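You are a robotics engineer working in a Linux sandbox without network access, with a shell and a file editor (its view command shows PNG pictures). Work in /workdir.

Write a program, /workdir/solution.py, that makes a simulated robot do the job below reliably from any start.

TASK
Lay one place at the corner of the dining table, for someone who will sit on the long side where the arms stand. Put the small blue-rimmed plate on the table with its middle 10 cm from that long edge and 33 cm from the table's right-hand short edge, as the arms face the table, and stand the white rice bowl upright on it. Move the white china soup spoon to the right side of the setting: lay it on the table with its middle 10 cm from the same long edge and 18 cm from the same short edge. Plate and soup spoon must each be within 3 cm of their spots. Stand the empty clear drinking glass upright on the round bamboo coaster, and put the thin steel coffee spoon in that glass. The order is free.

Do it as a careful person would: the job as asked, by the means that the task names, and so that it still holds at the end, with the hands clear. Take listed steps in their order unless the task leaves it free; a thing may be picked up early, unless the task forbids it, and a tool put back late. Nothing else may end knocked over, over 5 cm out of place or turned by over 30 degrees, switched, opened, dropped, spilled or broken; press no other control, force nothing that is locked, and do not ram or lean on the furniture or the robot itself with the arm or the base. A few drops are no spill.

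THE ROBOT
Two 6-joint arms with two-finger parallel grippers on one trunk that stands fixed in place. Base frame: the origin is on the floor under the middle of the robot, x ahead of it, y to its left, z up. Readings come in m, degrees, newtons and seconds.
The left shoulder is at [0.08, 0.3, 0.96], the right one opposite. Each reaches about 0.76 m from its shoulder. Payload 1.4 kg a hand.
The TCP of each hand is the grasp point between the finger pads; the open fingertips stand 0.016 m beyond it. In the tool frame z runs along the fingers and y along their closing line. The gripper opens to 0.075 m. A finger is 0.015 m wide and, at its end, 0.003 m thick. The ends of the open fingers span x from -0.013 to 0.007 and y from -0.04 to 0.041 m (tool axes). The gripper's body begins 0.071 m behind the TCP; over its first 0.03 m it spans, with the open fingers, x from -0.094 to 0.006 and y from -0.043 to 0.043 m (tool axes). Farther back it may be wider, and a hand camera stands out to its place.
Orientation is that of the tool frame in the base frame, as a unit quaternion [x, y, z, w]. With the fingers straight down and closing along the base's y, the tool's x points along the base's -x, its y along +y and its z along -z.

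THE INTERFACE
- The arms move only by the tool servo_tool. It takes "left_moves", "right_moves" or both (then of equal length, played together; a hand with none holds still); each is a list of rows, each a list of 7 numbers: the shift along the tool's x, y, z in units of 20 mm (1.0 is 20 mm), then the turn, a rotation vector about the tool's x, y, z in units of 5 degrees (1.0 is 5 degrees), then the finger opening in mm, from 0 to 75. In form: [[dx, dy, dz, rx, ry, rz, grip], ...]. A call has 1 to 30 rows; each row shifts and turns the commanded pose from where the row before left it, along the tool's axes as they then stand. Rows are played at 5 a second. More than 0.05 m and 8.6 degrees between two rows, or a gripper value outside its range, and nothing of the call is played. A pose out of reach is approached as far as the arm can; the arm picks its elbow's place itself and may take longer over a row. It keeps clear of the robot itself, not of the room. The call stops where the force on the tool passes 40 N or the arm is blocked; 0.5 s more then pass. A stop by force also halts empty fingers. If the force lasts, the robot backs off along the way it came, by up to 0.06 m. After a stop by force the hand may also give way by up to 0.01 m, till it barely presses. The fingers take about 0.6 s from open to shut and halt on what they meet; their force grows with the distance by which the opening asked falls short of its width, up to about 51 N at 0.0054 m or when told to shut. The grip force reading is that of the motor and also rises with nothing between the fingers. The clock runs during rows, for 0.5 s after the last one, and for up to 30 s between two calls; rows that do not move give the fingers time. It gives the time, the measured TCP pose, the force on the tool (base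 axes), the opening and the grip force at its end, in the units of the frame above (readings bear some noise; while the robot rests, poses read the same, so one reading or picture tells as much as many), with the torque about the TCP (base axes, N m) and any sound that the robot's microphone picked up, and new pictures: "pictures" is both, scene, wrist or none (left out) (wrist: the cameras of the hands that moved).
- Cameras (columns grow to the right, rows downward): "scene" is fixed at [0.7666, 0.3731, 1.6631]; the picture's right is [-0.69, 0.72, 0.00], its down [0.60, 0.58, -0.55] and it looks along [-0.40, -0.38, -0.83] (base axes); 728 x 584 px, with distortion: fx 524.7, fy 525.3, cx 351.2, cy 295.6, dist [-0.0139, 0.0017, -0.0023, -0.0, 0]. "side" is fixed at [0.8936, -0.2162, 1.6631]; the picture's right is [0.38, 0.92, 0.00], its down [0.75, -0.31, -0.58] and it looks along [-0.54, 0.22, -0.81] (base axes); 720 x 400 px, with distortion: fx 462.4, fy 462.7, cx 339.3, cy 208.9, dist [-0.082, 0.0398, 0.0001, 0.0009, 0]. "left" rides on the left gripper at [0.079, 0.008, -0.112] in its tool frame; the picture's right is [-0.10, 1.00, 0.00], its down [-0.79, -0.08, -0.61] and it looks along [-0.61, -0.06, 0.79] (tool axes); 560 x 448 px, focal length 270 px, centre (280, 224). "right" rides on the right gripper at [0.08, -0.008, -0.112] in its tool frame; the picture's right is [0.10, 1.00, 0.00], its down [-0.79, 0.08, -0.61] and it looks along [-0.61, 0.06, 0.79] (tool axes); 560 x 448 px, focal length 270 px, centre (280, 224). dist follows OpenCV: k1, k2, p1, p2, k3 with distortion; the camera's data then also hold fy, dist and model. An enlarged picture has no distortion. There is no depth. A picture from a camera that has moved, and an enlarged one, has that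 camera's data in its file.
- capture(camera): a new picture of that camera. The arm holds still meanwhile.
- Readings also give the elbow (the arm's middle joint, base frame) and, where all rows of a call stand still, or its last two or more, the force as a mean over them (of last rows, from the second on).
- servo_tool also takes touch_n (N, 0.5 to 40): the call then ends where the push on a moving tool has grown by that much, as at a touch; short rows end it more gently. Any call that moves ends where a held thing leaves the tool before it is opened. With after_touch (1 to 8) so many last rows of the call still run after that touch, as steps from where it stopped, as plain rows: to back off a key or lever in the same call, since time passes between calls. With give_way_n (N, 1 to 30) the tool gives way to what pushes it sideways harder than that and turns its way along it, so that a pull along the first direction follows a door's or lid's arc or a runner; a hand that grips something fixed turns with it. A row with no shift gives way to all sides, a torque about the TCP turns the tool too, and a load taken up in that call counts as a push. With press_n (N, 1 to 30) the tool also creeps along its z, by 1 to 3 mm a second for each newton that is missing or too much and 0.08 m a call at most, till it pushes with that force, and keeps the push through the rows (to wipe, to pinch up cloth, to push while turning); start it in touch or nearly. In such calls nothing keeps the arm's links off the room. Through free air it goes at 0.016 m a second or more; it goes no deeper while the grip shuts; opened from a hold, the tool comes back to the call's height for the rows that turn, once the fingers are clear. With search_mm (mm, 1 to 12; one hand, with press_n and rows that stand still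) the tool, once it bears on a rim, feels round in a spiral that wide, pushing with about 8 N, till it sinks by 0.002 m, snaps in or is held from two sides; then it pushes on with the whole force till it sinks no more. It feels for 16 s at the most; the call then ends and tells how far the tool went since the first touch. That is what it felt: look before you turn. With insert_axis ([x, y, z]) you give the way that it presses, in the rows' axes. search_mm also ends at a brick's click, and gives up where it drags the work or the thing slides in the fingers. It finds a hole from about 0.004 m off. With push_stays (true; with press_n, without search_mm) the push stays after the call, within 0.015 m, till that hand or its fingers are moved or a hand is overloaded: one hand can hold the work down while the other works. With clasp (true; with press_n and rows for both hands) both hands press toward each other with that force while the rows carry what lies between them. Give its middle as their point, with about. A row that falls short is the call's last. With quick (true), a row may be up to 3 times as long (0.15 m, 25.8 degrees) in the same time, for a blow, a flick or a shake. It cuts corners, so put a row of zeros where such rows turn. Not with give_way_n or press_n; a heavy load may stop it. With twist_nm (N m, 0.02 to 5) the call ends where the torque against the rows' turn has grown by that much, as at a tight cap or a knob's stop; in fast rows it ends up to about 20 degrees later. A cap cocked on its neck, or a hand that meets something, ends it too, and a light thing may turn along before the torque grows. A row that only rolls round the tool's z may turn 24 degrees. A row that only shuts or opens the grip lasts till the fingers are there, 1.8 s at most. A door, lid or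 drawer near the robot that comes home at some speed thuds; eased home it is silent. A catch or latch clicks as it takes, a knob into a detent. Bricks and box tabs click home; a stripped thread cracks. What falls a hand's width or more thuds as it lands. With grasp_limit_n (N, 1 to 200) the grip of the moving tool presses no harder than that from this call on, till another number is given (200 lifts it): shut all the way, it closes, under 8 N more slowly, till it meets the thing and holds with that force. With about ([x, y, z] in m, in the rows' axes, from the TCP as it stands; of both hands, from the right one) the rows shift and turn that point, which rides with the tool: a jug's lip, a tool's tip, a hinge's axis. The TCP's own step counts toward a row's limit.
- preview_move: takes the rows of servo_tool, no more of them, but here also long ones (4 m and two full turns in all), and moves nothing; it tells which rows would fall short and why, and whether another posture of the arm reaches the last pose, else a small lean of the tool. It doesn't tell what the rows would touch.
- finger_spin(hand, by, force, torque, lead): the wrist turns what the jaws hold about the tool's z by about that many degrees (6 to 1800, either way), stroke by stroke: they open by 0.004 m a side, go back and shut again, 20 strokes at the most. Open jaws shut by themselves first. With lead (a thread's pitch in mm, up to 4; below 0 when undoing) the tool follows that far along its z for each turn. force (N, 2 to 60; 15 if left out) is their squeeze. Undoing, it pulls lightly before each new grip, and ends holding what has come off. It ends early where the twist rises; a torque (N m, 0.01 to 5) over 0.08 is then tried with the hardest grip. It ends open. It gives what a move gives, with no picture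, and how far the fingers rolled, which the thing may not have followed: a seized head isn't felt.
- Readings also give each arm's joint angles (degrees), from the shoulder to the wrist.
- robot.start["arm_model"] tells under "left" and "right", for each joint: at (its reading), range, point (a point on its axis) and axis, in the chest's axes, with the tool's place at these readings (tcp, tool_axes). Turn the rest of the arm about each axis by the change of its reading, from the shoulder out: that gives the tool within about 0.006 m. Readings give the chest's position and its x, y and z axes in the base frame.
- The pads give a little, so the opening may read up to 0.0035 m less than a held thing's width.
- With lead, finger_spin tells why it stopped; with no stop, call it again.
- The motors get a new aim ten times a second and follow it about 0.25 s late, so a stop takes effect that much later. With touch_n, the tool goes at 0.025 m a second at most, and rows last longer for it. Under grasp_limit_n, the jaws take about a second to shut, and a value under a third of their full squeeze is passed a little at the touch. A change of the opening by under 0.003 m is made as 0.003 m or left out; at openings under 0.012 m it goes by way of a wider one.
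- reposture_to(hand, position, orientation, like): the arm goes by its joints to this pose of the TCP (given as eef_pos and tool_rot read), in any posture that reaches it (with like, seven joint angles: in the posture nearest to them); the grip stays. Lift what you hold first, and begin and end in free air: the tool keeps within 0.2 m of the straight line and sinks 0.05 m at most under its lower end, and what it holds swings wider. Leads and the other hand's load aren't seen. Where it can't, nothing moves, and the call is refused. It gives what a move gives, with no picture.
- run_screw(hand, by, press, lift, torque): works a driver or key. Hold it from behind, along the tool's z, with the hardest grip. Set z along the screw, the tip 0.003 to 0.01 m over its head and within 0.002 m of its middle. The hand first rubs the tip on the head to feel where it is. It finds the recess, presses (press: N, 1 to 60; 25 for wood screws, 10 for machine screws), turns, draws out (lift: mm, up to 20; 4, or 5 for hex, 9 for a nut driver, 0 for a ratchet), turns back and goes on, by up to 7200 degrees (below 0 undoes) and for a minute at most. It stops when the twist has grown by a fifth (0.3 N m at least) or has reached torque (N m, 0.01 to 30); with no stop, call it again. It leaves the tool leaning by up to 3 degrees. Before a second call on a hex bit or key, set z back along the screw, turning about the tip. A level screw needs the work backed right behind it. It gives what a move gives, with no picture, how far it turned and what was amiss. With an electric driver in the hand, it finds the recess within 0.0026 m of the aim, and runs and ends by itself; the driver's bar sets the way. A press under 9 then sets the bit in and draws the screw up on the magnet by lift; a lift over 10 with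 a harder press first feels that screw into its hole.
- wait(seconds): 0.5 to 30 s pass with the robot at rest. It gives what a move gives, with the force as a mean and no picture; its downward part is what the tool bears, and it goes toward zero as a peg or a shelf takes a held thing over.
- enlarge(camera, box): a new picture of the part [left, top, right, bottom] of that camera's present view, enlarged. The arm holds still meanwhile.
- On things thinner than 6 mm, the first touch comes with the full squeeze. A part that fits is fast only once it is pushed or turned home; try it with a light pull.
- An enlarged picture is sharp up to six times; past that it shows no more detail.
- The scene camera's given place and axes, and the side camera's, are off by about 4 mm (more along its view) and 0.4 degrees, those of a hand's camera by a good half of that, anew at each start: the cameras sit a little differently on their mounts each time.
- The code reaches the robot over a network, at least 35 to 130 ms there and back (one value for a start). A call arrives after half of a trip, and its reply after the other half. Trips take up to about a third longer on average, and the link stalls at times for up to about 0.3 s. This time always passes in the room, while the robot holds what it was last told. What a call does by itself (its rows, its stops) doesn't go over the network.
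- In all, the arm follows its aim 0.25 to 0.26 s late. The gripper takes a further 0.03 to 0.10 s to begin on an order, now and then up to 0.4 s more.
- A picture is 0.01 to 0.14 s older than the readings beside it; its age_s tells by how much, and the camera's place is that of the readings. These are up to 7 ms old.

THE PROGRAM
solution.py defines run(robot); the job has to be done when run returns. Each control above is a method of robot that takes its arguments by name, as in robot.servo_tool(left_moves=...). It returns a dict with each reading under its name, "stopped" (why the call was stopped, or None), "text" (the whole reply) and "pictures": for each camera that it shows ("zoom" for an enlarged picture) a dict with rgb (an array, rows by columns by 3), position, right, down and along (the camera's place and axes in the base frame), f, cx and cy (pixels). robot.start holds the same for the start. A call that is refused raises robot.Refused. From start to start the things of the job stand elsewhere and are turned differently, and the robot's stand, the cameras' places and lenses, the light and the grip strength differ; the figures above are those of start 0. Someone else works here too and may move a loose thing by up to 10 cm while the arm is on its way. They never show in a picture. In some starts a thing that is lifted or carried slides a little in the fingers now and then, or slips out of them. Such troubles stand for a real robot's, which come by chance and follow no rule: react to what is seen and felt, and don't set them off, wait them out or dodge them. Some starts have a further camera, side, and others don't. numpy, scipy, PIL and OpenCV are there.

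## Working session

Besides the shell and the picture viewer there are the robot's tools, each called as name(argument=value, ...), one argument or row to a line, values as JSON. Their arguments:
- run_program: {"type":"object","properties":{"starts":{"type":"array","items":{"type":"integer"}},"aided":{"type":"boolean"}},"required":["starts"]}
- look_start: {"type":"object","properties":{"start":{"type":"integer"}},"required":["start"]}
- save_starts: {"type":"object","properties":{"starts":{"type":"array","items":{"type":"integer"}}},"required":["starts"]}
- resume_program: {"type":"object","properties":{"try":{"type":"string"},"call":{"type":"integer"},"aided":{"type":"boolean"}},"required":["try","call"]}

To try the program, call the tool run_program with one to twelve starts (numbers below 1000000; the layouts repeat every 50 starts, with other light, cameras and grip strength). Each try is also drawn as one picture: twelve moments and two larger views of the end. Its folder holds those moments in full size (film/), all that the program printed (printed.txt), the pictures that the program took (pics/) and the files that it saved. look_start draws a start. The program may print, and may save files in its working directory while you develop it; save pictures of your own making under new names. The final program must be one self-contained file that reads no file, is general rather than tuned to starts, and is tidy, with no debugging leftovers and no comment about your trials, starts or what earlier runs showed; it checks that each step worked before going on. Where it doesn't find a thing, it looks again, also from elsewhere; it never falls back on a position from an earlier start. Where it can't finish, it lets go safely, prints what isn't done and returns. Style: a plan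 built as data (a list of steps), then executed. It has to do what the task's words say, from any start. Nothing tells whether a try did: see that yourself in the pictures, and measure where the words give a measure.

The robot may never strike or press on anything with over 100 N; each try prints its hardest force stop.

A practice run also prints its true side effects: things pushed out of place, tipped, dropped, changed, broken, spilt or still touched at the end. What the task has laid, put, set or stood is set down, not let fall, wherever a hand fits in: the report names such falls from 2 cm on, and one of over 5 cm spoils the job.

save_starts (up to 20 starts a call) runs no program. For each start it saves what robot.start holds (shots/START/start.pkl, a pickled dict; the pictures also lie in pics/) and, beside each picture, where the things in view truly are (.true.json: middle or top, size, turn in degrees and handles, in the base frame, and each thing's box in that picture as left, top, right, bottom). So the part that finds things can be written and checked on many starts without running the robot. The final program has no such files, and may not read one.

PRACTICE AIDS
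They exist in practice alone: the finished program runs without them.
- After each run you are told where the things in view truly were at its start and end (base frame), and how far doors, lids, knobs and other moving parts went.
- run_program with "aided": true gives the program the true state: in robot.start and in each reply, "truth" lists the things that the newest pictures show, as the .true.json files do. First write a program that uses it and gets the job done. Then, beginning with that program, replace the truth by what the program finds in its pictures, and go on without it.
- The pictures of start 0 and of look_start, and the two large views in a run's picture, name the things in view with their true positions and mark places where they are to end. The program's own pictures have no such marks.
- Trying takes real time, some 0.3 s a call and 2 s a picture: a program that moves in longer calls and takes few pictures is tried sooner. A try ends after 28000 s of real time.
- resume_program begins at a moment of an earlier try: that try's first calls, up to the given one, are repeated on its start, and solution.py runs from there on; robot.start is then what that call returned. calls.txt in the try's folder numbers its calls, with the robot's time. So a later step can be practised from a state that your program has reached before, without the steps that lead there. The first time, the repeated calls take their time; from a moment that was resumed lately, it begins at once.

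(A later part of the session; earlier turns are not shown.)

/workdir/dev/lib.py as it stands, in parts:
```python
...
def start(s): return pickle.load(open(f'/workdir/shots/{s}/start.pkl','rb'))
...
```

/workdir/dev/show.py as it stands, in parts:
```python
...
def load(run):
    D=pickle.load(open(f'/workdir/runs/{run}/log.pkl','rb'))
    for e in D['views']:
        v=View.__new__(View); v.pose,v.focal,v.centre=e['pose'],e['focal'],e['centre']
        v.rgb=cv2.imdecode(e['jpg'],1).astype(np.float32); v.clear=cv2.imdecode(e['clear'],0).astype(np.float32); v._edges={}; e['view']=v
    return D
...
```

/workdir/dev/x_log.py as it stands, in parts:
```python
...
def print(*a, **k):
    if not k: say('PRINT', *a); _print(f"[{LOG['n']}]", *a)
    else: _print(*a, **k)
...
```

```bash
cd /workdir && cat parts/7_scene.py parts/8_planner.py
```

```text
# ---------------------------------------------------------------------------------------------
# What is known about the table
# ---------------------------------------------------------------------------------------------

SIDES = "left", "right"
FIXED_SPREAD = np.diag([0.008] * 3 + [0.01] * 3) ** 2    # of a fixed camera's given pose
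SUPPORTS = {"glass": "coaster", "bowl": "plate"}
FARTHEST_SHIFT = 0.13    # by which a thing may be moved while a hand is on its way
# Obstacles are upright cylinders (x, y, radius, top). Beyond the coaster, the table is
# taken by other things, and farther back by tall ones.
TABLE = np.array([(0, 0, 9, 0)])
FAR_SIDE = np.array([(9.297, 0.4, 9, 0.07), (9.42, 0.4, 9, 0.25)])
ANYTHING = np.array([(0, 0, 9, GLASS_RIM + COASTER_TOP)])


def columns(name, where):
    own = SHAPES[name].columns
    tops = place(where, own[:, [0, 1, 3]])
    return np.c_[tops[:, :2], own[:, 2], tops[:, 2]]


def apart(a, b):
    return length((a - b)[..., :2, 3])


def surroundings(where, reach):
    return where[:3, 3] + lattice([-reach, reach], [-reach, reach], [0, 0.1])


class Scene:
    """The arms, the fixed cameras and the things' poses, all in the table frame."""

    def __init__(self, robot):
        self.robot = robot
        pictures = robot.start["pictures"]
        self.cameras = {name: View(pictures[name], camera_pose(pictures[name]))
                        for name in ("scene", "side") if name in pictures}
        from_hands = [hand_view(pictures[side], camera_pose(pictures[side]), tool_pose(robot.start, side), FULLY_OPEN)
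                      for side in SIDES]
        to_table = pose([*-find_corner(list(self.cameras.values()), from_hands), -TABLE_HEIGHT])
        for view in self.cameras.values():
            view.pose = to_table @ view.pose
            view.pose = nudged(view.pose, register(view, FIXED_SPREAD, 3.0)[0])
        self.arms = [Arm(robot, side, to_table) for side in SIDES]
        self.things, self.tries = {}, Counter()
        self.spoon_over_glass = False    # whether the coffee spoon was there when a hand last had it

    def zoom(self, points=lattice([-0.01, 0.33], [-0.01, 0.78], [0, 0.1])):
        """New views from the fixed cameras, enlarged to just hold the points."""
        views = []
        for name, camera in self.cameras.items():
            pixels, size = camera.pixels(points), np.array(camera.clear.shape[::-1])
            low, high = np.clip(pixels.min(0), 0, size - 40), np.clip(pixels.max(0), 40, size)
            box = [int(value) for value in (*low, *high)]
            views.append(View(self.robot.enlarge(camera=name, box=box)["pictures"]["zoom"], camera.pose))
        return views

    def obstacles(self, *without):
        """The room that the other things take. A spoon that stands in the glass goes with it."""
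        return np.vstack([FAR_SIDE] + [columns(name, where) for name, where in self.things.items()
                                       if name not in without and not (on_end(where) and "glass" in without)])

    def forget(self, name):
        self.things = {other: where for other, where in self.things.items()
                       if other != name and not (on_end(where) and name == "glass")}

    def grounded(self, name, where):
        """The pose at the height of what lies under it."""
        support = SUPPORTS.get(name)
        if support is None:
            return where
        on_it = support in self.things and apart(where, self.things[support]) < SHAPES[support].columns[0, 2]
        return pose([*where[:2, 3], SHAPES[support].floor if on_it else 0], where[:3, :3])

    def shows(self, name, views):
        """Whether one of the views shows the thing where it should be."""
        return sighting(shape_at(name, self.things[name]), views, self.things[name]) is not None

    def confirm(self, name, views):
        """The same, and the thing's pose is refined."""
        where = sighting(shape_at(name, self.things[name]), views, self.things[name])
        if where is not None:
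            self.things[name] = self.grounded(name, where)
        return where is not None

    def find(self, name, views, rest=pose()):
        """The pose at which the views agree in showing the thing, lying as in the rest pose, or None."""
        shape = shape_at(name, rest)
        alike = [where for other, where in self.things.items() if other != name and not SHAPES[other].round]
        guesses = proposals(shape, views, rest, 6)
        if name in SUPPORTS:
            guesses += proposals(shape, views, pose(SHAPES[SUPPORTS[name]].floor * UP), 3)
        best, most = None, 0
        for guess in guesses:
            where = refine(shape, views, self.grounded(name, guess))
            scores = evidence(shape, views, where)
            if not shape.round and any(apart(where, other) < 0.025 for other in alike):
                continue
            if sum(scores) > most and np.mean(scores[:2]) > shape.sure + 0.17 and np.mean(scores) > 0.8 * shape.sure:
                best, most = where, sum(scores)
        return best

    def seek_missing(self, views):
        for name in SHAPES:
            if name in self.things:
                continue
            where = self.find(name, views)
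            if where is None and name == "coffee spoon" and self.spoon_over_glass and "glass" in self.things:
                where = self.find_in_glass(views)
            if where is None and name == "coffee spoon" and self.tries[name]:
                where = self.find(name, views, ON_ITS_BACK)
            if where is not None:
                self.things[name] = where

    def notice_moves(self, views):
        """Whether the views show a thing in a new place. A hidden one counts as unmoved."""
        for name, before in list(self.things.items()):
            if on_end(before) or self.shows(name, views):
                continue
            where = self.find(name, views)
            if where is not None and apart(where, before) < FARTHEST_SHIFT:
                self.things[name] = where
                return True
        return False

    def find_in_glass(self, views):
        """The pose at which the views show the coffee spoon leaning in the glass, or None."""
        score, handle = leaning_match(views, pose(self.things["glass"][:3, 3]))
        return handle @ pose(0.075 * UP, turn("y", 90)) if score > HANDLE.sure else None


# ---------------------------------------------------------------------------------------------
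# Choosing grips and routes
# ---------------------------------------------------------------------------------------------

@dataclass
class Grips:
    """The ways to hold a thing: poses of the hand in the thing's frame, each with its way out."""
    hands: np.ndarray
    exits: np.ndarray
    costs: np.ndarray
    opening: float               # on the way in and out
    widths: tuple                # the least and the most that the opening reads on the thing
    squeeze: float
    weight: float
    press: float = 0.0           # how far the hand aims lower, so that its tips surely touch the table


def round_the_body():
    tilts = np.arange(35, 66, 5)
    hands = pose([-0.008, 0, 0.042], aimed(0, tilts))
    return hands, -0.07 * hands[:, :3, 2], np.abs(tilts - 48) / 30


def by_the_wall(point, slope, leans, way_out):
    """One finger on each face of the wall at -x, whose slope is given from the vertical."""
    leans, rolls = lattice(leans, [-90, 90]).T
    square = aimed(0, slope, rolls)
    hands = pose(point, square @ turn("y", -leans)) @ pose([0.004, 0, 0])
    return hands, -way_out * square[:, :3, 2], np.abs(leans) / 40


def by_the_handle(points, tips, rest=pose()):
    """Across the handle of a spoon in the rest pose, at the first of the points if possible, with the
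    fingertips at a height over the table."""
    choices, leans, ends, cants = lattice(np.arange(len(points)), np.arange(-30, 56, 5), [0, 180], [0, -14, 14]).T
    points, axes = place(rest, np.array(points))[choices], turn("x", cants) @ aimed(ends, leans)
    beyond = (points[:, 2] - tips - FINGER_FRONT * np.abs(np.sin(np.radians(leans)))) / np.cos(np.radians(leans))
    hands = pose(points + (beyond - FINGERTIP)[:, None] * axes[:, :3, 2], axes)
    costs = (leans / 50) ** 2 + 2 * choices + np.abs(cants) / 3
    return inverse(rest) @ hands, np.tile(0.045 * rest[2, :3], (len(hands), 1)), costs


def either(*ways):
    return map(np.concatenate, zip(*ways))


GRIPS = {
    "glass": Grips(*round_the_body(), FULLY_OPEN, (0.055, 0.0735), 25, 1.8),
    "plate": Grips(*by_the_wall([-0.0735, 0, 0.0185], 62, [0], 0.05), 0.015, (0.0005, 0.012), 200, 2.2),
    "bowl": Grips(*by_the_wall([-0.048, 0, 0.042], 20, np.arange(-15, 46, 15), 0.05), 0.024, (0.0005, 0.014), 200, 1.5),
    "soup spoon": Grips(*by_the_handle([(-0.012, 0, 0.013), (-0.04, 0, 0.006)], 0.003), 0.03, (0.004, 0.02), 200, 0.3),
    "coffee spoon": Grips(*either(by_the_handle([(-0.037, 0, 0.006), (0.01, 0, 0.008)], 0),
                                  by_the_handle([(-0.067, 0, 0.003), (0.035, 0, 0.008)], 0, ON_ITS_BACK)),
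                          0.026, (0.001, 0.013), 200, 0.2, 0.003),
}
HOVER = 0.025
LEAST_GAP, EASY_GAP = 0.004, 0.02
LEAST_MARGIN, EASY_MARGIN = np.radians(3), np.radians(18)


@dataclass
class Places:
    """Poses that would do for a thing, what each costs, what it then stands on or in, and from
    how high it comes down."""
    poses: np.ndarray
    costs: np.ndarray
    support: str = None
    drop: float = HOVER


@dataclass
class Move:
    """One taking and putting: the grip's number, and the thing's poses."""
    cost: float
    name: str
    arm: Arm
    grip: int
    source: np.ndarray
    target: np.ndarray
    places: Places


def thing_balls(name):
    own = SHAPES[name].columns
    if not SHAPES[name].round:
        return np.c_[own[:, :2], own[:, 3] - 0.002, np.minimum(own[:, 2], 0.012)]
    radius, top = own[0, 2:]
    foot = SHAPES[name].foot
    return balls(np.vstack([ring(radius, top, 24), ring((radius + foot) / 2, top / 2, 24), ring(foot, 0, 16),
                            ring(foot / 2, 0, 8)]), 0)


def gaps(body, poses, obstacles):
    """The room between the balls and each obstacle (first axis), for each of the body's poses."""
    x, y, z = np.moveaxis(place(poses, body[:, :3]).astype(np.float32), -1, 0)
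    rooms = []
    for at_x, at_y, radius, top in obstacles.astype(np.float32):
        aside = np.sqrt((x - at_x) ** 2 + (y - at_y) ** 2) - radius
        rooms.append((np.maximum(aside, z - top) - body[:, 3]).min(-1))
    return np.array(rooms)


def gap(body, poses, obstacles):
    return gaps(body, poses, obstacles).min(0)


def penalty(value, least, easy):
    """Nothing from easy on, growing to 3 at least, and endless below that."""
    return np.where(value < least, np.inf, 3 * np.clip((easy - value) / (easy - least), 0, 1) ** 2)


def hold_costs(arm, name, poses, rise, obstacles):
    """For the thing at each pose and each grip: the cost of being there, of the way out and of rising."""
    grips = GRIPS[name]
    body = arm.balls(grips.opening)
    behind_fingers = body[body[:, 2] < FINGER[-2, 0]]
    costs = np.full((len(poses), len(grips.hands)), np.inf)
    pairs = np.vstack([pair[arm.margin(poses[pair[:, 0]] @ grips.hands[pair[:, 1]]) > LEAST_MARGIN]
                       for pair in batches(np.argwhere(costs), 5000)])
    for at, grip in (pair.T for pair in batches(pairs, 300)):
        hands, exits = poses[at] @ grips.hands[grip], turned(poses[at, :3, :3], grips.exits[grip])
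        stations = np.array([hands, shifted(hands, exits / 2), shifted(hands, exits), shifted(hands, rise * UP)])
        angles = arm.angles_for(stations.reshape(-1, 4, 4)).reshape(4, -1, 6)
        room = np.minimum(gap(body, stations, obstacles), gap(behind_fingers, stations, TABLE))
        costs[at, grip] = (penalty(arm.linkage.margin(angles).min(0), LEAST_MARGIN, EASY_MARGIN)
                           + penalty(room.min(0), LEAST_GAP, EASY_GAP) + 0.5 * (angles[0, :, 4] - np.pi / 2) ** 2)
    return costs


def put_costs(scene, arm, name, places, ignored=()):
    room = gap(thing_balls(name), places.poses, scene.obstacles(name, places.support, *ignored))
    costs = hold_costs(arm, name, places.poses, places.drop, scene.obstacles(name, *ignored))
    return costs + (places.costs + penalty(room, LEAST_GAP, EASY_GAP / 2))[:, None]


def still_fits(scene, arm, target, places):
    """Whether the load can be put at the target as things stand now."""
    if places.support and apart(target, scene.things[places.support]) > 0.015:
        return False
    costs = put_costs(scene, arm, arm.load.name, replace(places, poses=target[None], costs=np.zeros(1)))
    return np.isfinite(costs[0, arm.load.grip])


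def turned_about(where, headings):
    return where @ pose(axes=turn("z", np.asarray(headings, float)))


def best_move(scene, name, places, ignored=()):
    """The cheapest way for one hand to take the thing to one of the places, or None."""
    sources = turned_about(scene.things[name], np.arange(0, 360, 6) if SHAPES[name].round else [0])
    moves = []
    for arm in scene.arms:
        taking = hold_costs(arm, name, sources, HOVER, scene.obstacles(name, *ignored))
        putting = put_costs(scene, arm, name, places, ignored)
        totals = taking.min(0) + putting.min(0) + GRIPS[name].costs
        grip = np.argmin(totals + [0.3 * scene.tries[name, arm.side, k] for k in range(len(totals))])
        moves.append(Move(totals[grip], name, arm, grip, sources[taking[:, grip].argmin()],
                          places.poses[putting[:, grip].argmin()], places))
    best = min(moves, key=lambda move: move.cost)
    return best if np.isfinite(best.cost) else None


def spare_places(scene, name, own):
    """The thing's own place and free ones on the table, the nearer to that the cheaper."""
    x, y, headings = lattice([0.09, 0.13], np.arange(0.09, 0.66, 0.04), np.arange(0, 360, 20)).T
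    poses = pose(np.c_[x, y, np.zeros(len(x))], turn("z", headings)) @ (ON_ITS_BACK if on_its_back(own) else pose())
    poses = np.vstack([own[None], poses[gap(thing_balls(name), poses, scene.obstacles(name)) > EASY_GAP]])
    return Places(poses, 2 * apart(poses, own))


def plan_move(scene, name, places):
    """The next move that brings the thing to the places: straight there, or by a spare place."""
    direct = best_move(scene, name, places)
    if direct and direct.cost < 3.5:
        return direct
    spare = spare_places(scene, name, scene.things[name])
    onward = np.min([hold_costs(arm, name, spare.poses, HOVER, scene.obstacles(name)) + GRIPS[name].costs
                     + put_costs(scene, arm, name, places).min(0) for arm in scene.arms], axis=(0, 2))
    spare.costs = spare.costs + onward + 1
    moves = [move for move in (direct, best_move(scene, name, spare)) if move]
    return min(moves, key=lambda move: move.cost, default=None)


def clear_the_way(scene, name, places):
    """A move that takes aside the thing which keeps the named one from the places, or None."""
    for other, where in scene.things.items():
        if other in (name, places.support) or other not in GRIPS or on_end(where):
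            continue
        wanted = best_move(scene, name, places, (other,))
        if wanted:
            spare = spare_places(scene, other, where)
            room = np.minimum(apart(spare.poses, wanted.source), apart(spare.poses, wanted.target))
            spare.costs = spare.costs + penalty(room, 0.15, 0.25)
            move = best_move(scene, other, spare)
            if move:
                return move
    return None


def route(arm, goal, obstacles):
    """Legs of joint angles to the goal: as low and straight as leaves enough room, and with a load
    not along the table's edge."""
    start, body = arm.hand, arm.balls(arm.opening)
    if arm.load:
        held = thing_balls(arm.load.name)
        body = np.vstack([body, balls(place(inverse(arm.load.hand), held[:, :3]), held[:, 3])])
    obstacles = np.vstack([obstacles, TABLE])

    def from_edge(hands):
        return (hands @ inverse(arm.load.hand))[:, :2, 3].min() if arm.load else np.inf

    at_ends = gaps(body, np.array([start, goal]), obstacles).min(1) - 0.002
    wanted, needed = np.minimum(at_ends, 0.015 if arm.load else 0.03), np.minimum(at_ends, LEAST_GAP)
    inland = min(from_edge(np.array([start, goal])) - 0.002, 0.05)
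    sideways, inward = unit(np.cross((goal - start)[:3, 3], UP)), unit((arm.base - start[:3, 3]) * [1, 1, 0])
    options = lattice([0, 0.015, 0.03, 0.05, 0.07, 0.1, 0.14, 0.2], np.arange(-0.15, 0.151, 0.03), [0, 0.07])
    best, least_lack = None, np.inf
    for rise, bow, pull in options[np.argsort(np.abs(options) @ [5, 1, 2], kind="stable")]:
        height = min(start[2, 3], goal[2, 3]) + rise
        up, over = (shifted(end, max(0, height - end[2, 3]) * UP) for end in (start, goal))
        legs = [arm.path(*leg) for leg in ((start, up), (up, over, bow * sideways + pull * inward), (over, goal))
                if not np.allclose(*leg[:2])]
        angles = np.vstack(legs or [arm.angles])
        least_margin = min(np.radians(2), arm.linkage.margin(angles[[0, -1]]).min() - 1e-3)
        if arm.linkage.margin(angles).min() < least_margin:
            continue
        hands = arm.hand_at(angles)
        room = gaps(body, hands, obstacles).min(1)
        lack = max(*(wanted - room), inland - from_edge(hands))
        if lack <= 0:
            return legs
        if lack < least_lack and (room >= needed).all():
            best, least_lack = legs, lack
    if best is None:
        raise Trouble(f"no clear way for the {arm.side} hand")
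    return best
```

```bash
cd /workdir && cat parts/9_job.py; cat dev/x_log.py
```

```text
# ---------------------------------------------------------------------------------------------
# Handling the things
# ---------------------------------------------------------------------------------------------

# Where the hands look from (x, y, azimuth, tilt): at first, and if that has not been enough.
LOOKOUTS = [
    {"left": [(0.03, 0.6, -10, 20), (0.06, 0.48, -35, 50)], "right": [(0.03, 0.1, 10, 20), (0.06, 0.24, 35, 50)]},
    {"left": [(0.1, 0.68, 0, 35), (0, 0.46, -30, 25)], "right": [(0.1, 0.06, 10, 35), (0, 0.26, 30, 25)]},
]
EMPTY = 0.0005    # the most that the opening reads with nothing between the fingers
MOST_MOVES, MOST_TRIES, MOST_STRETCHES = 25, 7, 16


def travel(arm, goal, obstacles, pace=BRISK):
    for leg in route(arm, goal, obstacles):
        arm.follow(leg[1:], pace)


def park(scene, arm):
    """Takes the open hand up and out of the cameras' way."""
    outward = 22 if arm.side == "left" else -22
    goal = pose(arm.base + turn("z", outward) @ [0.27, 0, 0.1], aimed(outward, 20))
    if length((arm.hand - goal)[:3, 3]) < 0.02:
        return
    rises = shifted(arm.hand, np.outer(np.arange(0.13 - arm.hand[2, 3], 0.005, -0.01), UP))
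    rises = [rise for rise in rises if arm.margin(rise) > 0]
    if rises:
        arm.go(rises[0], STEADY)
    arm.opening = FULLY_OPEN
    travel(arm, goal, np.vstack([scene.obstacles(), ANYTHING]))


def look_from_above(scene, arm, lookouts):
    views = []
    for x, y, azimuth, tilt in lookouts:
        travel(arm, pose([x, y, 0.19], aimed(azimuth, tilt)), np.vstack([scene.obstacles(), ANYTHING]))
        views.append(arm.look())
    park(scene, arm)
    return views


def survey(scene):
    """Sees whether all things are where they should be, and seeks those that are not."""
    views = scene.zoom()
    for name, where in list(scene.things.items()):
        if not on_end(where) and not scene.confirm(name, views):
            scene.forget(name)
    from_hands = []
    for lookouts in LOOKOUTS:
        if len(scene.things) < len(SHAPES):
            from_hands += [view for arm in scene.arms for view in look_from_above(scene, arm, lookouts[arm.side])]
            scene.seek_missing(scene.zoom() + from_hands)


def feel_hold(arm):
    if arm.width < GRIPS[arm.load.name].widths[0]:
        raise Trouble(f"the {arm.load.name} has slipped from the hand")


def follow_slide(arm, fixed):
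    """Looks whether the load has slid between the fingers. If it has, the hand makes up for it."""
    feel_hold(arm)
    views = [arm.look()], fixed
    expected, grip = arm.hand @ inverse(arm.load.hand), slid_grip(arm.load.name, views, arm.hand, arm.load.hand)
    if grip is not None:
        arm.load.hand = grip
        arm.go(expected @ grip)
    return grip is not None


def take(scene, move):
    """Nears the thing, checking twice that it is still there, grips it and lifts it clear."""
    arm, name, grips = move.arm, move.name, GRIPS[move.name]
    grip, way_out = grips.hands[move.grip], grips.exits[move.grip]
    scene.tries.update([name, (name, arm.side, move.grip)])
    arm.grip(grips.opening)
    travel(arm, move.source @ shifted(grip, way_out), scene.obstacles())
    if not scene.confirm(name, [arm.look()] + scene.zoom(surroundings(move.source, 0.1))):
        raise Trouble(f"the {name} is no longer in its place")
    source = pose(scene.things[name][:3, 3], (move.source if SHAPES[name].round else scene.things[name])[:3, :3])
    arm.load = Load(name, move.grip, grip, source)
    near = source @ shifted(grip, 0.6 * way_out)
    arm.go(near)
    arm.settle(near)
    if not scene.shows(name, [arm.look()]) and not scene.shows(name, scene.zoom(surroundings(source, 0.1))):
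        raise Trouble(f"the {name} is no longer in its place")
    arm.go(shifted(source @ grip, -grips.press * UP))
    arm.grip(0, grasp_limit_n=grips.squeeze)
    scene.forget(name)
    if not grips.widths[0] <= arm.width <= grips.widths[1]:
        raise Trouble(f"the fingers have not closed on the {name} as they should")
    arm.load.weight = grips.weight
    above = shifted(source @ grip, HOVER * UP)
    arm.go(above)
    arm.settle(above, 0.004)


def let_go(scene, arm):
    """Opens the hand and backs it away from the thing."""
    grips, load = GRIPS[arm.load.name], arm.load
    if load.name == "coffee spoon" and "glass" in scene.things:
        where = arm.hand @ inverse(load.hand)
        scene.spoon_over_glass = on_end(where) and apart(where, scene.things["glass"]) < 2 * GLASS_RADIUS
    arm.relax()
    arm.grip(grips.opening)
    arm.load = None
    arm.go(shifted(arm.hand, (arm.hand @ inverse(load.hand))[:3, :3] @ grips.exits[load.grip]))


def set_down(scene, arm, target):
    """Lowers the thing until it sinks no more, and lets it go."""
    arm.go(shifted(target @ arm.load.hand, -0.002 * UP))
    for _ in range(6):
        if arm.press(0.01) < 0.0055:
            break
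    if not on_end(target):
        scene.things[arm.load.name] = target
    let_go(scene, arm)


def put(scene, arm, target, places):
    """Carries the load stretch by stretch, by a new route if it slides or a thing is moved, and sets it down."""
    above, stretches = shifted(target, places.drop * UP), None
    for _ in range(MOST_STRETCHES):
        views = scene.zoom()
        slid, moved = follow_slide(arm, views), scene.notice_moves(views)
        if moved and not still_fits(scene, arm, target, places):
            raise Trouble(f"the place for the {arm.load.name} has changed")
        if stretches is None or slid or moved:
            legs = route(arm, above @ arm.load.hand, scene.obstacles())
            stretches = [part for leg in legs for part in np.array_split(leg[1:], len(leg) // 25 + 1)]
        if not stretches:
            arm.settle(above @ arm.load.hand)
            feel_hold(arm)
            return set_down(scene, arm, target)
        arm.follow(stretches.pop(0), STEADY)
    raise Trouble(f"the {arm.load.name} keeps sliding in the hand")


def put_aside(scene, arm):
    """Puts the load on a free place or, if that has failed twice, straight down."""
    load = arm.load
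    load.attempts += 1
    if load.attempts <= 2:
        places = spare_places(scene, load.name, load.origin)
        put(scene, arm, places.poses[put_costs(scene, arm, load.name, places)[:, load.grip].argmin()], places)
    else:
        below = shifted(arm.hand @ inverse(load.hand), np.outer(np.arange(0, -0.4, -0.002), UP))
        room = gap(thing_balls(load.name), below, np.vstack([scene.obstacles(), TABLE]))
        set_down(scene, arm, below[np.argmax(room < 0.002)])


def free_hand(scene, arm):
    """Ends whatever the hand is at, safely, and parks it."""
    if arm.load and arm.load.weight and arm.width > EMPTY:
        put_aside(scene, arm)
    elif arm.load:
        let_go(scene, arm)
    park(scene, arm)


# ---------------------------------------------------------------------------------------------
# The plan
# ---------------------------------------------------------------------------------------------

@dataclass
class Lay:
    """Lay the thing on the table with its middle at the spot, pointing away from the edge."""
    name: str
    spot: tuple
    support = None

    def __str__(self):
        return f"lay the {self.name} {100 * self.spot[0]:.0f} cm and {100 * self.spot[1]:.0f} cm from the edges"

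    def places(self, scene):
        headings = np.arange(-180, 180, 6)
        costs = np.zeros(len(headings)) if SHAPES[self.name].round else np.abs(headings) / 60
        return Places(turned_about(pose([*self.spot, 0]), headings), costs)

    def holds(self, scene):
        return apart(scene.things[self.name], pose([*self.spot, 0])) < 0.018


@dataclass
class Stand:
    """Stand the thing upright in the middle of the support."""
    name: str
    support: str

    def __str__(self):
        return f"stand the {self.name} on the {self.support}"

    def places(self, scene):
        middle = pose([*scene.things[self.support][:2, 3], SHAPES[self.support].floor])
        return Places(turned_about(middle, np.arange(0, 360, 6)), np.zeros(60), self.support)

    def holds(self, scene):
        return apart(scene.things[self.name], scene.things[self.support]) < 0.013


@dataclass
class Insert:
    """Put the spoon into the support, its bowl down and its handle leaning away from the hand."""
    name: str
    support: str

    def __str__(self):
        return f"put the {self.name} in the {self.support}"

    def places(self, scene):
        headings, leans = lattice(np.arange(0, 360, 6), [-12, -6, 0, 6, 12]).T
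        roll = 0 if on_its_back(scene.things[self.name]) else 180
        tips = np.c_[-0.04 * np.sin(np.radians(leans)), np.zeros(len(leans)), np.full(len(leans), GLASS_FLOOR)]
        poses = turned_about(pose(scene.things[self.support][:3, 3]), headings) \
            @ pose(tips, turn("y", 90 + leans) @ turn("x", roll)) @ pose([-0.075, 0, -0.003])
        return Places(poses, (12 - leans) / 20, self.support, GLASS_RIM - GLASS_FLOOR + 0.035)

    def holds(self, scene):
        return on_end(scene.things[self.name])


PLAN = [
    Stand("glass", "coaster"),
    Insert("coffee spoon", "glass"),
    Lay("soup spoon", (0.10, 0.18)),
    Lay("plate", (0.10, 0.33)),
    Stand("bowl", "plate"),
]


def in_view(scene, step):
    return all(name in scene.things for name in (step.name, step.support) if name)


def open_steps(scene):
    return [step for step in PLAN if not (in_view(scene, step) and step.holds(scene))]


def next_move(scene):
    """The move for the first open step that can be done, else one that makes room for a step."""
    steps = open_steps(scene)
    ready = [step for step in steps if in_view(scene, step) and scene.tries[step.name] < MOST_TRIES
             and step.support not in [other.name for other in steps]]
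    moves = (planner(scene, step.name, step.places(scene)) for planner in (plan_move, clear_the_way) for step in ready)
    return next(filter(None, moves), None)


def run(robot):
    """Works through the plan. After the last move, three more rounds only free the hands and look."""
    scene = Scene(robot)
    for number in range(MOST_MOVES + 3):
        try:
            for arm in scene.arms:
                free_hand(scene, arm)
            survey(scene)
            move = next_move(scene) if number < MOST_MOVES else None
            if move is None:
                break
            take(scene, move)
            put(scene, move.arm, move.target, move.places)
        except (Trouble, robot.Refused) as trouble:
            print(trouble)
    print("\n".join(f"Not done: {step}" for step in open_steps(scene)) or "The place is laid.")


# ---- development logging (not part of the final program)
import pickle, sys, time, traceback
np.set_printoptions(precision=1, suppress=True, linewidth=220)
NAMES = {'plate':'small plate','bowl':'child rice bowl','coaster':'bamboo coaster','glass':'juice glass','soup spoon':'china spoon','coffee spoon':'coffee spoon'}
LOG = dict(views=[], sends=[], truth={}, n=0, t=0, corner=None, scene=None)
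OUT = open('log.txt', 'w'); _print = print
def say(*a): _print(f"[{LOG['n']:3d} {LOG['t']:5.1f}]", *a, file=OUT, flush=True)
def callers(): return '<'.join([f.name for f in traceback.extract_stack()[::-1] if f.name not in ('callers', '_sent', 'send', 'play', 'follow', 'call', '_send', '_init', 'wrapped', '_look', '_zoom', '_follow', '_confirm', '_find', '_take', '<lambda>', '<listcomp>')][:3])
class Spy:
    def __init__(s, robot): s._r = robot; s.start = robot.start; s.Refused = robot.Refused; s.take(robot.start)
    def take(s, r):
        LOG['t'] = r.get('t', LOG['t']); LOG['last'] = r
        th = r.get('truth') or []
        if isinstance(th, dict): th = th.get('things', [])
        for t in th:
            if t['name'] == 'garlic clove': continue
            if t['name'] == 'tea cup': t = dict(t, name=f"tea cup {round(t['yaw'] / 40)}")
            old = LOG['truth'].get(t['name']); LOG['truth'][t['name']] = dict(t, n=LOG['n'])
            held = [NAMES[a.load.name] for a in LOG['scene'].arms if a.load] if LOG['scene'] else []
            if old and t['name'] not in held and 'centre' in t and length(np.array(t['centre']) - old['centre']) > .004: say('MOVED', t['name'], f"since {old['n']}", (np.array(t['centre']) - old['centre']) * 1e3, 'yaw', old['yaw'], t['yaw'], 'tilt', t['tilt'])
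        if r.get('stopped'): say('STOPPED', r['stopped'])
    def __getattr__(s, k):
        def call(**a):
            LOG['n'] += 1; r = getattr(s._r, k)(**a); s.take(r); return r
        return call
def true(name):
    t = LOG['truth'].get(NAMES[name])
    if not t or LOG['corner'] is None: return ''
    return f"true@{t['n']} {(np.array(t['centre']) - [*LOG['corner'], .76]) * 1e3} yaw {t['yaw']} tilt {t['tilt']} foot {(t['foot_top_z'][0]-.76)*1e3:.0f}"
def keep(tag, views):
    sc = LOG['scene']
    for v in views:
        LOG['views'].append(dict(tag=tag, n=LOG['n'], jpg=cv2.imencode('.png', v.rgb.astype(np.uint8))[1], pose=v.pose, focal=v.focal, centre=v.centre, clear=cv2.imencode('.png', v.clear.astype(np.uint8))[1],
            things=dict(sc.things) if sc else {}, truth=dict(LOG['truth']), hands={a.side: (a.hand, a.load and (a.load.name, a.load.hand), a.width) for a in sc.arms} if sc else {}))
def wrap(cls, name, after):
    f = getattr(cls, name) if cls else globals()[name]
    def wrapped(*a, **k):
        r = f(*a, **k); after(r, *a, **k); return r
    if cls: setattr(cls, name, wrapped)
    else: globals()[name] = wrapped
def _corner(r, *a):
    t = LOG['truth'].get('bamboo coaster'); LOG['corner'] = np.round(np.array(t['centre'][:2]) - [.24, .36], 2) if t else r; say('corner', r * 1e3, LOG['corner'] * 1e3)
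wrap(None, 'find_corner', _corner)
wrap(Scene, '__init__', lambda r, s, *a: LOG.update(scene=s))
def _follow(r, a, path, pace):
    miss = difference(a.hand_at(path[-1]), a.hand); f = LOG['last']
    LOG['sends'].append(dict(side=a.side, who=callers(), aim=a.aim, q=a.angles, lead=a.lead, sag=a.sag, droop=a.droop(a.angles), load=a.load and a.load.name, weight=a.load and a.load.weight, goal=path[-1], n=LOG['n']))
    say(a.side[0], callers(), 'at', a.hand[:3, 3] * 1e3, 'miss', miss[:3] * 1e3, np.degrees(miss[3:]), f'w {a.width*1e3:.1f}', 'F', f[a.side + '_ft_force'], *[f[k] for k in f if 'sound' in k or 'heard' in k])
wrap(Arm, 'follow', _follow)
wrap(Arm, 'grip', lambda r, a, o, **k: say(a.side[0], 'grip', o, f'w {a.width*1e3:.1f}', 'N', LOG['last'][a.side + '_gripper_force'], 'at', a.hand[:3, 3] * 1e3))
def _reg(r, *a): LOG['reg'] = r
wrap(None, 'register', _reg)
def _look(v, a):
    c, C, n = LOG['reg']; say(a.side[0], 'look', n, 'change', c[:3] * 1e3, np.degrees(c[3:]), 'sd', np.sqrt(np.diag(C))[:3] * 1e3); keep('look ' + callers(), [v])
wrap(Arm, 'look', _look)
wrap(Scene, 'zoom', lambda r, s, *a: keep('zoom ' + callers(), r))
def _refine(r, shape, views, start, *a): LOG['refined'] = r
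wrap(None, 'refine', _refine)
def _confirm(ok, s, n, views):
    w = LOG['refined']; say('   confirm', callers(), n, 'OK' if ok else 'NO', w[:3, 3] * 1e3, f'{heading(w[:3, 0]):.0f}', np.round([np.ravel(match(shape_at(n, w), v, w[None])) for v in views], 2).tolist(), true(n))
wrap(Scene, 'confirm', _confirm); wrap(Scene, 'shows', _confirm)
def _find(w, s, n, views, *a):
    if w is None: say('   find', n, None, true(n))
    else: say('   find', n, w[:3, 3] * 1e3, f'{heading(w[:3, 0]):.0f}', np.round(evidence(shape_at(n, w), views, w), 2).tolist(), true(n))
wrap(Scene, 'find', _find)
wrap(None, 'leaning_match', lambda r, *a: say('   leaning', f'{r[0]:.2f}', f'heading {heading(-r[1][:3, 2]):.0f} tilt {np.degrees(np.arcsin(r[1][2, 2])):.0f}', true('coffee spoon')))
def print(*a, **k):
    if not k: say('PRINT', *a); _print(f"[{LOG['n']}]", *a)
    else: _print(*a, **k)
wrap(Scene, 'notice_moves', lambda r, *a: r and say('PRINT noticed a move'))
def _plan(m, s, name, pl):
    if m: say('PLAN', name, m.arm.side, f'cost {m.cost:.1f}', 'direct' if m.places is pl else 'RELAY', 'q', np.degrees(m.arm.angles_for(m.source @ GRIPS[name].hands[m.grip])), '->', np.degrees(m.arm.angles_for(m.target @ GRIPS[name].hands[m.grip])))
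    else: say('PLAN', name, None)
wrap(None, 'plan_move', _plan)
_take = take
def take(scene, move):
    if move.name == 'coffee spoon' and not LOG.get('empty') and EMPTY_LOOKS:
        LOG['empty'] = 1; V = [v for a in scene.arms for v in look_from_above(scene, a, LOOKOUTS[0][a.side])]; scene.find_in_glass(scene.zoom() + V)
    _take(scene, move)
EMPTY_LOOKS = False
wrap(Arm, 'press', lambda r, a, d: say('   sank', f'{r*1e3:.1f}'))
HH = {'plate':.0113,'bowl':.028,'glass':.0427,'soup spoon':.009,'coffee spoon':.005}
def inhand(a):
    t = LOG['truth'].get(NAMES[a.load.name])
    if not t or LOG['corner'] is None: return np.zeros(3), -1
    c = np.array(t['centre']) - [*LOG['corner'], .76]
    return (place(inverse(a.hand), c[None])[0] - place(inverse(a.load.hand), HH[a.load.name] * UP[None])[0]) * 1e3, t['n']
def _sent(r, a, rows, **k):
    if not (a.load and a.load.weight) or 'let_go' in callers(): LOG['off'] = np.zeros(3); return
    d, n = inhand(a)
    if n == LOG['n'] and length(d - LOG.get('off', 0)) > 7: say('TRUESLIDE', a.load.name, callers(), d, f'w {a.width*1e3:.1f}', true(a.load.name)); LOG['off'] = d
wrap(Arm, 'send', _sent)
def _agree(r, *a): LOG['agree'] = r
wrap(None, 'agreement', _agree)
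_fs = follow_slide
def follow_slide(arm, views):
    before = inhand(arm)[0]; r = _fs(arm, views); after = inhand(arm)[0]; LOG['off'] = after
    say('SLIDE' if r else '   firm', arm.load.name, before, '->', after, f"best {LOG['agree'].max():.2f}"); return r
_run = run
def run(robot):
    try: _run(Spy(robot))
    finally: pickle.dump({k: LOG[k] for k in ('views', 'sends', 'corner')}, open('log.pkl', 'wb'))
```

```bash
cd /workdir && sed -n '/^\[ 7[0-9]/p;/^\[ 8[0-9]/p' runs/036_start3029/log.txt | cut -c1-230; echo ...; sed -n '/^\[10[0-5]/p' runs/036_start3029/log.txt | cut -c1-230; cat /tmp/t4.py
```

```text
[ 70 100.2] l put<run<run at [112.7 354.2 137. ] miss [-1.5  1.4 -4.2] [ 0.2  0.3 -0.3] w 5.8 F [1.9, -1.4, -1.3]
[ 73 100.2] l look 108 change [-0.3 -0.6  0.7] [-0.   0.  -0.1] sd [0.4 0.5 0.6]
[ 73 100.2]    firm coffee spoon [-1.  -0.6 -0.9] -> [-0.9 -0.5 -0.8] best 0.85
[ 73 100.2]    confirm notice_moves<put<run plate OK [225.1 614.8   0. ] 0 [[0.89, 1.0], [0.8, 1.0]] true@73 [225. 616.  11.] yaw 91.0 tilt 0 foot 0
[ 73 100.2]    confirm notice_moves<put<run bowl OK [216.1 165.2   0. ] 0 [[0.94, 1.0], [0.88, 1.0]] true@73 [218. 165.  28.] yaw 5.0 tilt 0 foot 0
[ 73 100.2]    confirm notice_moves<put<run coaster OK [240.7 358.5   0. ] 0 [[0.56, 1.0], [0.34, 1.0]] true@73 [240. 360.   3.] yaw 0.0 tilt 0 foot 0
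[ 73 100.2]    confirm notice_moves<put<run soup spoon OK [ 23.2 574.5   0. ] 90 [[0.95, 1.0], [0.95, 1.0]] true@73 [ 23. 575.   9.] yaw 90.0 tilt 0 foot 0
[ 73 100.2]    confirm notice_moves<put<run glass OK [233.8 361.2   6. ] -24 [[0.61, 1.0], [0.56, 1.0]] true@73 [233. 361.  49.] yaw 134.0 tilt 0 foot 6
[ 74 104.3] l put<run<run at [186.9 381.1 206.2] miss [-1.3  2.4 -3.8] [ 0.2  0.3 -0.1] w 5.8 F [-3.1, 1.2, 1.1]
[ 77 104.3] l look 7 change [-0.  -0.   0.1] [-0. -0. -0.] sd [1.  0.9 0.8]
[ 78 108.8] TRUESLIDE coffee spoon go<follow_slide<follow_slide [-3.2  0.4 10.1] w 5.8 true@78 [193. 387. 172.] yaw 79.0 tilt 89 foot 96
[ 78 108.8] l go<follow_slide<follow_slide at [180.8 383.2 205.7] miss [-1.7  1.3 -2.7] [0.1 0.2 0. ] w 5.8 F [-0.5, -0.8, 3.1]
[ 78 108.8] SLIDE coffee spoon [-1.  -0.4 -1. ] -> [-3.2  0.4 10.1] best 0.54
[ 78 108.8]    confirm notice_moves<put<run plate OK [225.1 614.8   0. ] 0 [[0.89, 1.0], [0.81, 1.0]] true@78 [225. 616.  11.] yaw 91.0 tilt 0 foot 0
[ 78 108.8]    confirm notice_moves<put<run bowl OK [216.1 165.2   0. ] 0 [[0.94, 1.0], [0.89, 1.0]] true@78 [218. 165.  28.] yaw 5.0 tilt 0 foot 0
[ 78 108.8]    confirm notice_moves<put<run coaster OK [240.7 358.5   0. ] 0 [[0.54, 1.0], [0.34, 1.0]] true@78 [240. 360.   3.] yaw 0.0 tilt 0 foot 0
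[ 78 108.8]    confirm notice_moves<put<run soup spoon OK [ 24.  574.8   0. ] 91 [[0.65, 1.0], [0.95, 1.0]] true@78 [ 23. 575.   9.] yaw 90.0 tilt 0 foot 0
[ 78 108.8]    confirm notice_moves<put<run glass OK [233.8 361.2   6. ] -24 [[0.61, 1.0], [0.55, 1.0]] true@78 [233. 361.  49.] yaw 134.0 tilt 0 foot 6
[ 79 110.3] PRINT the left arm has fallen short
[ 82 110.3] l look 0 change [0. 0. 0.] [0. 0. 0.] sd [1.2 1.1 1.3]
[ 83 115.8] TRUESLIDE coffee spoon go<follow_slide<follow_slide [ 0.5  1.  -5. ] w 5.8 true@83 [209. 407. 177.] yaw 145.0 tilt 75 foot 102
[ 83 115.8] l go<follow_slide<follow_slide at [207.2 404.2 213.1] miss [-0.6  1.8 -3.7] [-0.6  0.1  0.4] w 5.8 F [-3.7, 2.6, -0.1]
[ 83 115.8] SLIDE coffee spoon [-3.5 -1.3  9.2] -> [ 0.5  1.  -5. ] best 0.64
[ 83 115.8]    confirm notice_moves<put<put_aside plate OK [225.1 614.8   0. ] 0 [[0.89, 1.0], [0.79, 1.0]] true@83 [225. 616.  11.] yaw 91.0 tilt 0 foot 0
[ 83 115.8]    confirm notice_moves<put<put_aside bowl OK [216.1 165.2   0. ] 0 [[0.94, 1.0], [0.89, 1.0]] true@83 [218. 165.  28.] yaw 5.0 tilt 0 foot 0
[ 83 115.8]    confirm notice_moves<put<put_aside coaster OK [240.7 358.5   0. ] 0 [[0.54, 1.0], [0.34, 1.0]] true@83 [240. 360.   3.] yaw 0.0 tilt 0 foot 0
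[ 83 115.8]    confirm notice_moves<put<put_aside soup spoon OK [ 24. 575.   0.] 91 [[0.36, 1.0], [0.95, 1.0]] true@83 [ 23. 575.   9.] yaw 90.0 tilt 0 foot 0
[ 83 115.8]    confirm notice_moves<put<put_aside glass OK [233.8 361.2   6. ] -24 [[0.6, 1.0], [0.54, 1.0]] true@83 [233. 361.  49.] yaw 134.0 tilt 0 foot 6
[ 84 119.0] l put<put_aside<free_hand at [171.6 372.4 169.8] miss [ 0.6  3.2 -0.8] [-0.6  0.1  0.5] w 5.8 F [-1.8, 1.4, 0.7]
[ 87 119.0] l look 47 change [0.4 0.2 0.3] [-0.   0.   0.1] sd [0.8 0.5 0.7]
[ 87 119.0]    firm coffee spoon [ 0.8  3.1 -4.4] -> [ 0.9  2.9 -4.3] best 0.60
[ 87 119.0]    confirm notice_moves<put<put_aside plate OK [225.1 614.8   0. ] 0 [[0.89, 1.0], [0.8, 1.0]] true@87 [225. 616.  11.] yaw 91.0 tilt 0 foot 0
[ 87 119.0]    confirm notice_moves<put<put_aside bowl OK [216.1 165.2   0. ] 0 [[0.94, 1.0], [0.88, 1.0]] true@87 [218. 165.  28.] yaw 5.0 tilt 0 foot 0
[ 87 119.0]    confirm notice_moves<put<put_aside coaster OK [240.7 358.5   0. ] 0 [[0.54, 1.0], [0.35, 1.0]] true@87 [240. 360.   3.] yaw 0.0 tilt 0 foot 0
[ 87 119.0]    confirm notice_moves<put<put_aside soup spoon OK [ 23.7 574.8   0. ] 91 [[0.71, 1.0], [0.95, 1.0]] true@87 [ 23. 575.   9.] yaw 90.0 tilt 0 foot 0
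[ 87 119.0]    confirm notice_moves<put<put_aside glass OK [233.8 361.2   6. ] -24 [[0.61, 1.0], [0.54, 1.0]] true@87 [233. 361.  49.] yaw 134.0 tilt 0 foot 6
[ 88 124.4] l put<put_aside<free_hand at [100.9 302.7  86. ] miss [ 1.   2.7 -1. ] [-0.5 -0.1  0.4] w 5.8 F [-6.3, 6.6, -0.7]
...
[101 137.7] l grip 0.026 w 25.8 N 0.0 at [ 65.8 270.5  17.2]
[102 140.2] l go<let_go<set_down at [ 70.4 273.3  61.9] miss [ 4.   3.1 -0.3] [-0.1 -0.1  0.6] w 25.8 F [4.2, -5.5, -0.8]
[103 141.9] l go<park<free_hand at [ 96.6 254.5 114.1] miss [ 26.1 -18.8   4.1] [-5.3 -5.4  0.2] w 25.8 F [-11.7, 9.8, -5.9]
[104 147.9] l travel<park<free_hand at [-51.3 733.2 256.9] miss [ 0.3  2.9 -2.1] [-0.5  0.3  0.5] w 74.7 F [-1.5, -0.6, -0.3]
import sys,glob; sys.path.insert(0,'/workdir/dev')
from t_inhand import *
import core,inspect
src=inspect.getsource(core.slid_grip).replace('31 if name == "glass" else 7','31 if name == "glass" else 19 if SHAPES[name].round else 7').replace('def slid_grip','def slid2')
exec(src,core.__dict__)
cnt=Counter()
for pat in sys.argv[1:]:
  for run in sorted(glob.glob(f'/workdir/runs/{pat}*/log.pkl')):
    run=run.split('/')[-2]; D=load(run); c=np.r_[D['corner'],.76]; V=D['views']
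    for i,e in enumerate(V):
        if not e['tag'].startswith('look follow'): continue
        zs=[z for z in V[max(0,i-2):i] if z['tag'].startswith('zoom put')]
        for side,(T,ld,w) in e['hands'].items():
            if not ld or ld[0] not in('plate','bowl') or not zs: continue
            true=np.array(e['truth'][N[ld[0]]]['centre'])-c
            err=lambda g:(place(T@inverse(g),H[ld[0]]*UP[None])[0]-true)*1e3
            r=[f(ld[0],([e['view']],[z['view'] for z in zs]),T,ld[1]) for f in (core.slid_grip,core.slid2)]
            cnt[ld[0]]+=1
            if any(g is not None for g in r) or length(err(ld[1]))>9: print(run,e['n'],ld[0],err(ld[1]).round(),*[None if g is None else err(g).round() for g in r])
print(cnt)
```

```bash
cd /workdir && cat > /tmp/t5.py <<'E'
import pickle,numpy as np,sys
np.set_printoptions(precision=1,suppress=True,linewidth=200)
D=pickle.load(open('/workdir/runs/036_start3029/log.pkl','rb'))
print(D['corner'])
for s in D['sends']:
    if s['n'] in (70,74,78,79,83,84,88,) or 92<=s['n']<=104: print(s['n'],s['who'][:22],'q',np.degrees(s['q']),'goal',np.degrees(s['goal']),'aim',np.degrees(s['aim']),'lead',np.degrees(s['lead']))
E
python /tmp/t5.py; grep -n -E '^ *(79|102|103|104)[ :]' runs/036_start3029/calls.txt | cut -c1-400; python - <<'E'
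import pickle
s=pickle.load(open('/workdir/shots/3029/start.pkl','rb'))
print(s['arm_model']['left']['range'], s['arm_model']['left']['at'])
E
cat runs/036_start3029/printed.txt | head; ls runs/036_start3029 runs/036_start3029/film
```

```text
[ 0.4 -0.3]
70 put<run<run q [ 39.1  19.6 112.   -3.7  97.5 -16.9] goal [ 39.1  19.4 111.3  -3.3  97.8 -16.7] aim [ 38.9  18.7 112.3  -4.2  98.1 -16.4] lead [-0.3 -0.7  0.5 -0.4  0.3  0.3]
74 put<run<run q [ 33.9  19.5 118.2 -37.9 110.2   1. ] goal [ 34.1  19.6 117.5 -37.6 110.6   1. ] aim [ 33.9  20.1 117.5 -38.5 110.9   1.4] lead [-0.3  0.7 -0.5 -0.4  0.3  0.3]
78 go<follow_slide<follow q [ 33.6  30.4 130.8 -84.8 106.6  -6.9] goal [ 33.7  30.4 130.3 -84.4 106.6  -6.9] aim [ 33.4  30.9 131.2 -85.4 106.2  -7.2] lead [-0.3  0.7  0.5 -0.4 -0.3 -0.3]
83 go<follow_slide<follow q [ 30.1  22.1 121.7 -52.6 108.7   1.9] goal [ 30.2  21.8 121.1 -51.7 108.5   1.3] aim [ 30.6  21.  121.2 -52.  108.8   1.6] lead [ 0.3 -0.7 -0.5  0.4  0.3  0.3]
84 put<put_aside<free_han q [ 34.4  20.9 113.9 -21.6 100.1 -20.7] goal [ 34.8  21.  113.3 -21.1 100.3 -21.1] aim [ 35.2  21.6 113.4 -21.3  99.9 -21.5] lead [ 0.3  0.7 -0.5  0.4 -0.3 -0.3]
88 put<put_aside<free_han q [ 42.2  40.5  79.9  35.6  81.7 -66.6] goal [ 42.6  41.   78.8  36.7  82.  -66.8] aim [ 43.   41.6  78.9  36.6  81.7 -67.1] lead [ 0.3  0.7 -0.5  0.4 -0.3 -0.3]
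92 put<put_aside<free_han q [ 44.9  61.1  47.9  67.5  73.1 -89.2] goal [ 45.3  61.5  47.4  67.9  73.4 -89.1] aim [ 45.6  62.   47.5  67.9  73.  -89.4] lead [ 0.3  0.7 -0.5  0.4 -0.3 -0.3]
96 go<settle<put q [ 45.2  61.4  47.2  68.3  73.4 -88.9] goal [ 45.3  61.5  47.4  68.1  73.6 -89.1] aim [ 45.9  62.3  47.1  68.4  74.1 -88.7] lead [ 0.3  0.7 -0.5  0.4  0.3  0.3]
97 go<set_down<put q [ 45.4  63.3  49.7  64.1  73.5 -89. ] goal [ 45.3  63.   50.7  63.3  73.6 -89. ] aim [ 46.   63.7  51.4  62.8  74.1 -89.3] lead [ 0.3  0.7  0.5 -0.4  0.3 -0.3]
98 press<set_down<put q [ 45.4  64.   49.9  63.9  73.5 -89.1] goal [ 45.4  64.2  50.1  64.3  73.1 -89. ] aim [ 46.   65.   50.8  64.5  72.9 -88.6] lead [ 0.3  0.7  0.5  0.4 -0.3  0.3]
99 press<set_down<put q [ 45.3  63.8  50.3  63.5  73.3 -88.9] goal [ 45.4  64.9  50.4  64.   73.1 -89. ] aim [ 46.1  65.7  51.   64.3  72.9 -88.7] lead [ 0.3  0.7  0.5  0.4 -0.3  0.3]
102 go<let_go<set_down q [ 44.4  61.8  43.6  72.3  73.3 -88.9] goal [ 45.   61.7  43.6  72.4  73.4 -88.9] aim [ 44.7  61.1  43.2  72.7  73.5 -89.2] lead [-0.3 -0.7 -0.5  0.4  0.1 -0.3]
103 go<park<free_hand q [ 43.7  63.6  28.7  77.9  73.3 -89.2] goal [ 44.3  63.8  28.8  85.1  73.4 -89. ] aim [ 43.9  64.5  28.3  85.5  73.6 -89.3] lead [-0.3  0.7 -0.5  0.4  0.3 -0.3]
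104 travel<park<free_hand q [-24.8 -10.8 105.2  62.7  88.6   3.8] goal [-24.  -11.5 105.3  62.8  89.    3.9] aim [-24.3 -10.8 104.9  63.1  89.4   4.3] lead [-0.3  0.7 -0.5  0.4  0.3  0.3]
79:79 110.3 s servo_tool
102:102 140.2 s servo_tool
103:103 141.9 s servo_tool
104:104 147.9 s servo_tool
[[-148.0, 173.0], [-88.0, 118.0], [0.0, 0.0], [2.0, 175.0], [-88.0, 88.0], [2.0, 178.0], [-118.0, 118.0]] [-0.3, 26.61, 0.0, 93.03, 59.82, 90.72, -0.26]
[79] the left arm has fallen short
[263] The place is laid.
runs/036_start3029:
calls.txt
film
film.png
log.pkl
log.txt
pics
printed.txt
solution.py

runs/036_start3029/film:
00_0s.png
01_24s.png
02_40s.png
03_64s.png
04_81s.png
05_104s.png
06_128s.png
07_160s.png
08_191s.png
09_242s.png
10_285s.png
11_348s.png
```

```bash
cd /workdir && cat > /tmp/t6.py <<'E'
import pickle,numpy as np,sys,glob
np.set_printoptions(precision=1,suppress=True,linewidth=200)
mx=[]
for f in sorted(glob.glob('/workdir/runs/0[23]*/log.pkl')):
    try: D=pickle.load(open(f,'rb'))
    except Exception as e: continue
    for s in D['sends']:
        q,g=np.degrees(s['q']),np.degrees(s['goal'])
        if np.abs(q-g).max()>2.6 and 'press' not in s['who'] and 'set_down' not in s['who'][:12]: print(f.split('/')[-2],s['n'],s['side'][0],s['who'][:22],'q',q,'miss',q-g)
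        mx.append((q[3],q[4],q[5],(q-g)[3]))
mx=np.array(mx); print(len(mx)); i=np.argsort(-mx[:,0])[:25]; print(mx[i].T); i=np.argsort(mx[:,0])[:10]; print(mx[i].T)
E
python /tmp/t6.py | cut -c1-200 | tail -50
```

```text
020_start38 111 l go<park<free_hand q [50.7 58.2 35.8 72.6 99.1 47.5] miss [-0.1 -1.3  2.8 -1.4 -0.2 -0.4]
028_start2021 25 r travel<look_from_above q [ 63.9  60.5  19.1  79.  103.2  29.5] miss [-0.  -3.1  5.8 -2.8  0.   0.3]
028_start2021 104 r travel<look_from_above q [ 63.8  61.2  17.4  80.2 103.   29.3] miss [-0.2 -2.6  4.7 -2.1 -0.2  0.1]
035_start3007 159 l go<park<free_hand q [ 46.2  68.4  24.7  67.5 100.6  24.3] miss [-0.1  2.8 -4.2  2.1 -0.4 -0.4]
036_start3029 103 l go<park<free_hand q [ 43.7  63.6  28.7  77.9  73.3 -89.2] miss [-0.5 -0.2 -0.1 -7.2 -0.  -0.1]
6579
[[  86.4   86.3   85.2   84.6   83.1   82.5   81.9   81.8   81.6   81.3   80.2   80.1   79.4   79.1   79.    78.8   78.6   78.3   78.1   77.9   77.6   77.4   77.4   77.2   77. ]
 [  84.1   89.    90.2   84.    90.7   95.    95.3  103.2  102.9  103.1  103.    89.7   95.1   98.4  103.2   87.6   89.5   93.3   94.7   73.3  108.5   91.8   88.7  109.4   88.3]
 [ -84.2   81.    -0.4  -84.6   75.    90.2   81.6   29.5   29.3   29.5   29.3   29.5   29.1   80.3   29.5  -25.6  -51.7  -84.  -100.2  -89.2 -106.   -19.5   22.6 -105.5   82. ]
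 [  -0.3   -0.4    0.4   -1.1   -0.3   -0.    -0.    -0.6   -0.7   -0.9   -2.1   -0.8   -0.2   -0.    -2.8   -1.1   -0.4    0.7   -0.4   -7.2   -0.3   -0.3   -0.3    0.7   -0.5]]
[[-84.8 -75.8 -74.2 -73.4 -73.2 -72.6 -72.6 -72.5 -72.1 -72.1]
 [106.6  93.8  60.9  81.3  77.4  81.2 140.9  90.7  73.6  87.4]
 [ -6.9   6.3  74.4  80.8  87.2  80.8  -2.2  91.9  80.7  -0.6]
 [ -0.3   0.2  -0.3  -0.9   0.6  -0.7  -0.   -0.1  -0.8  -0.2]]
```

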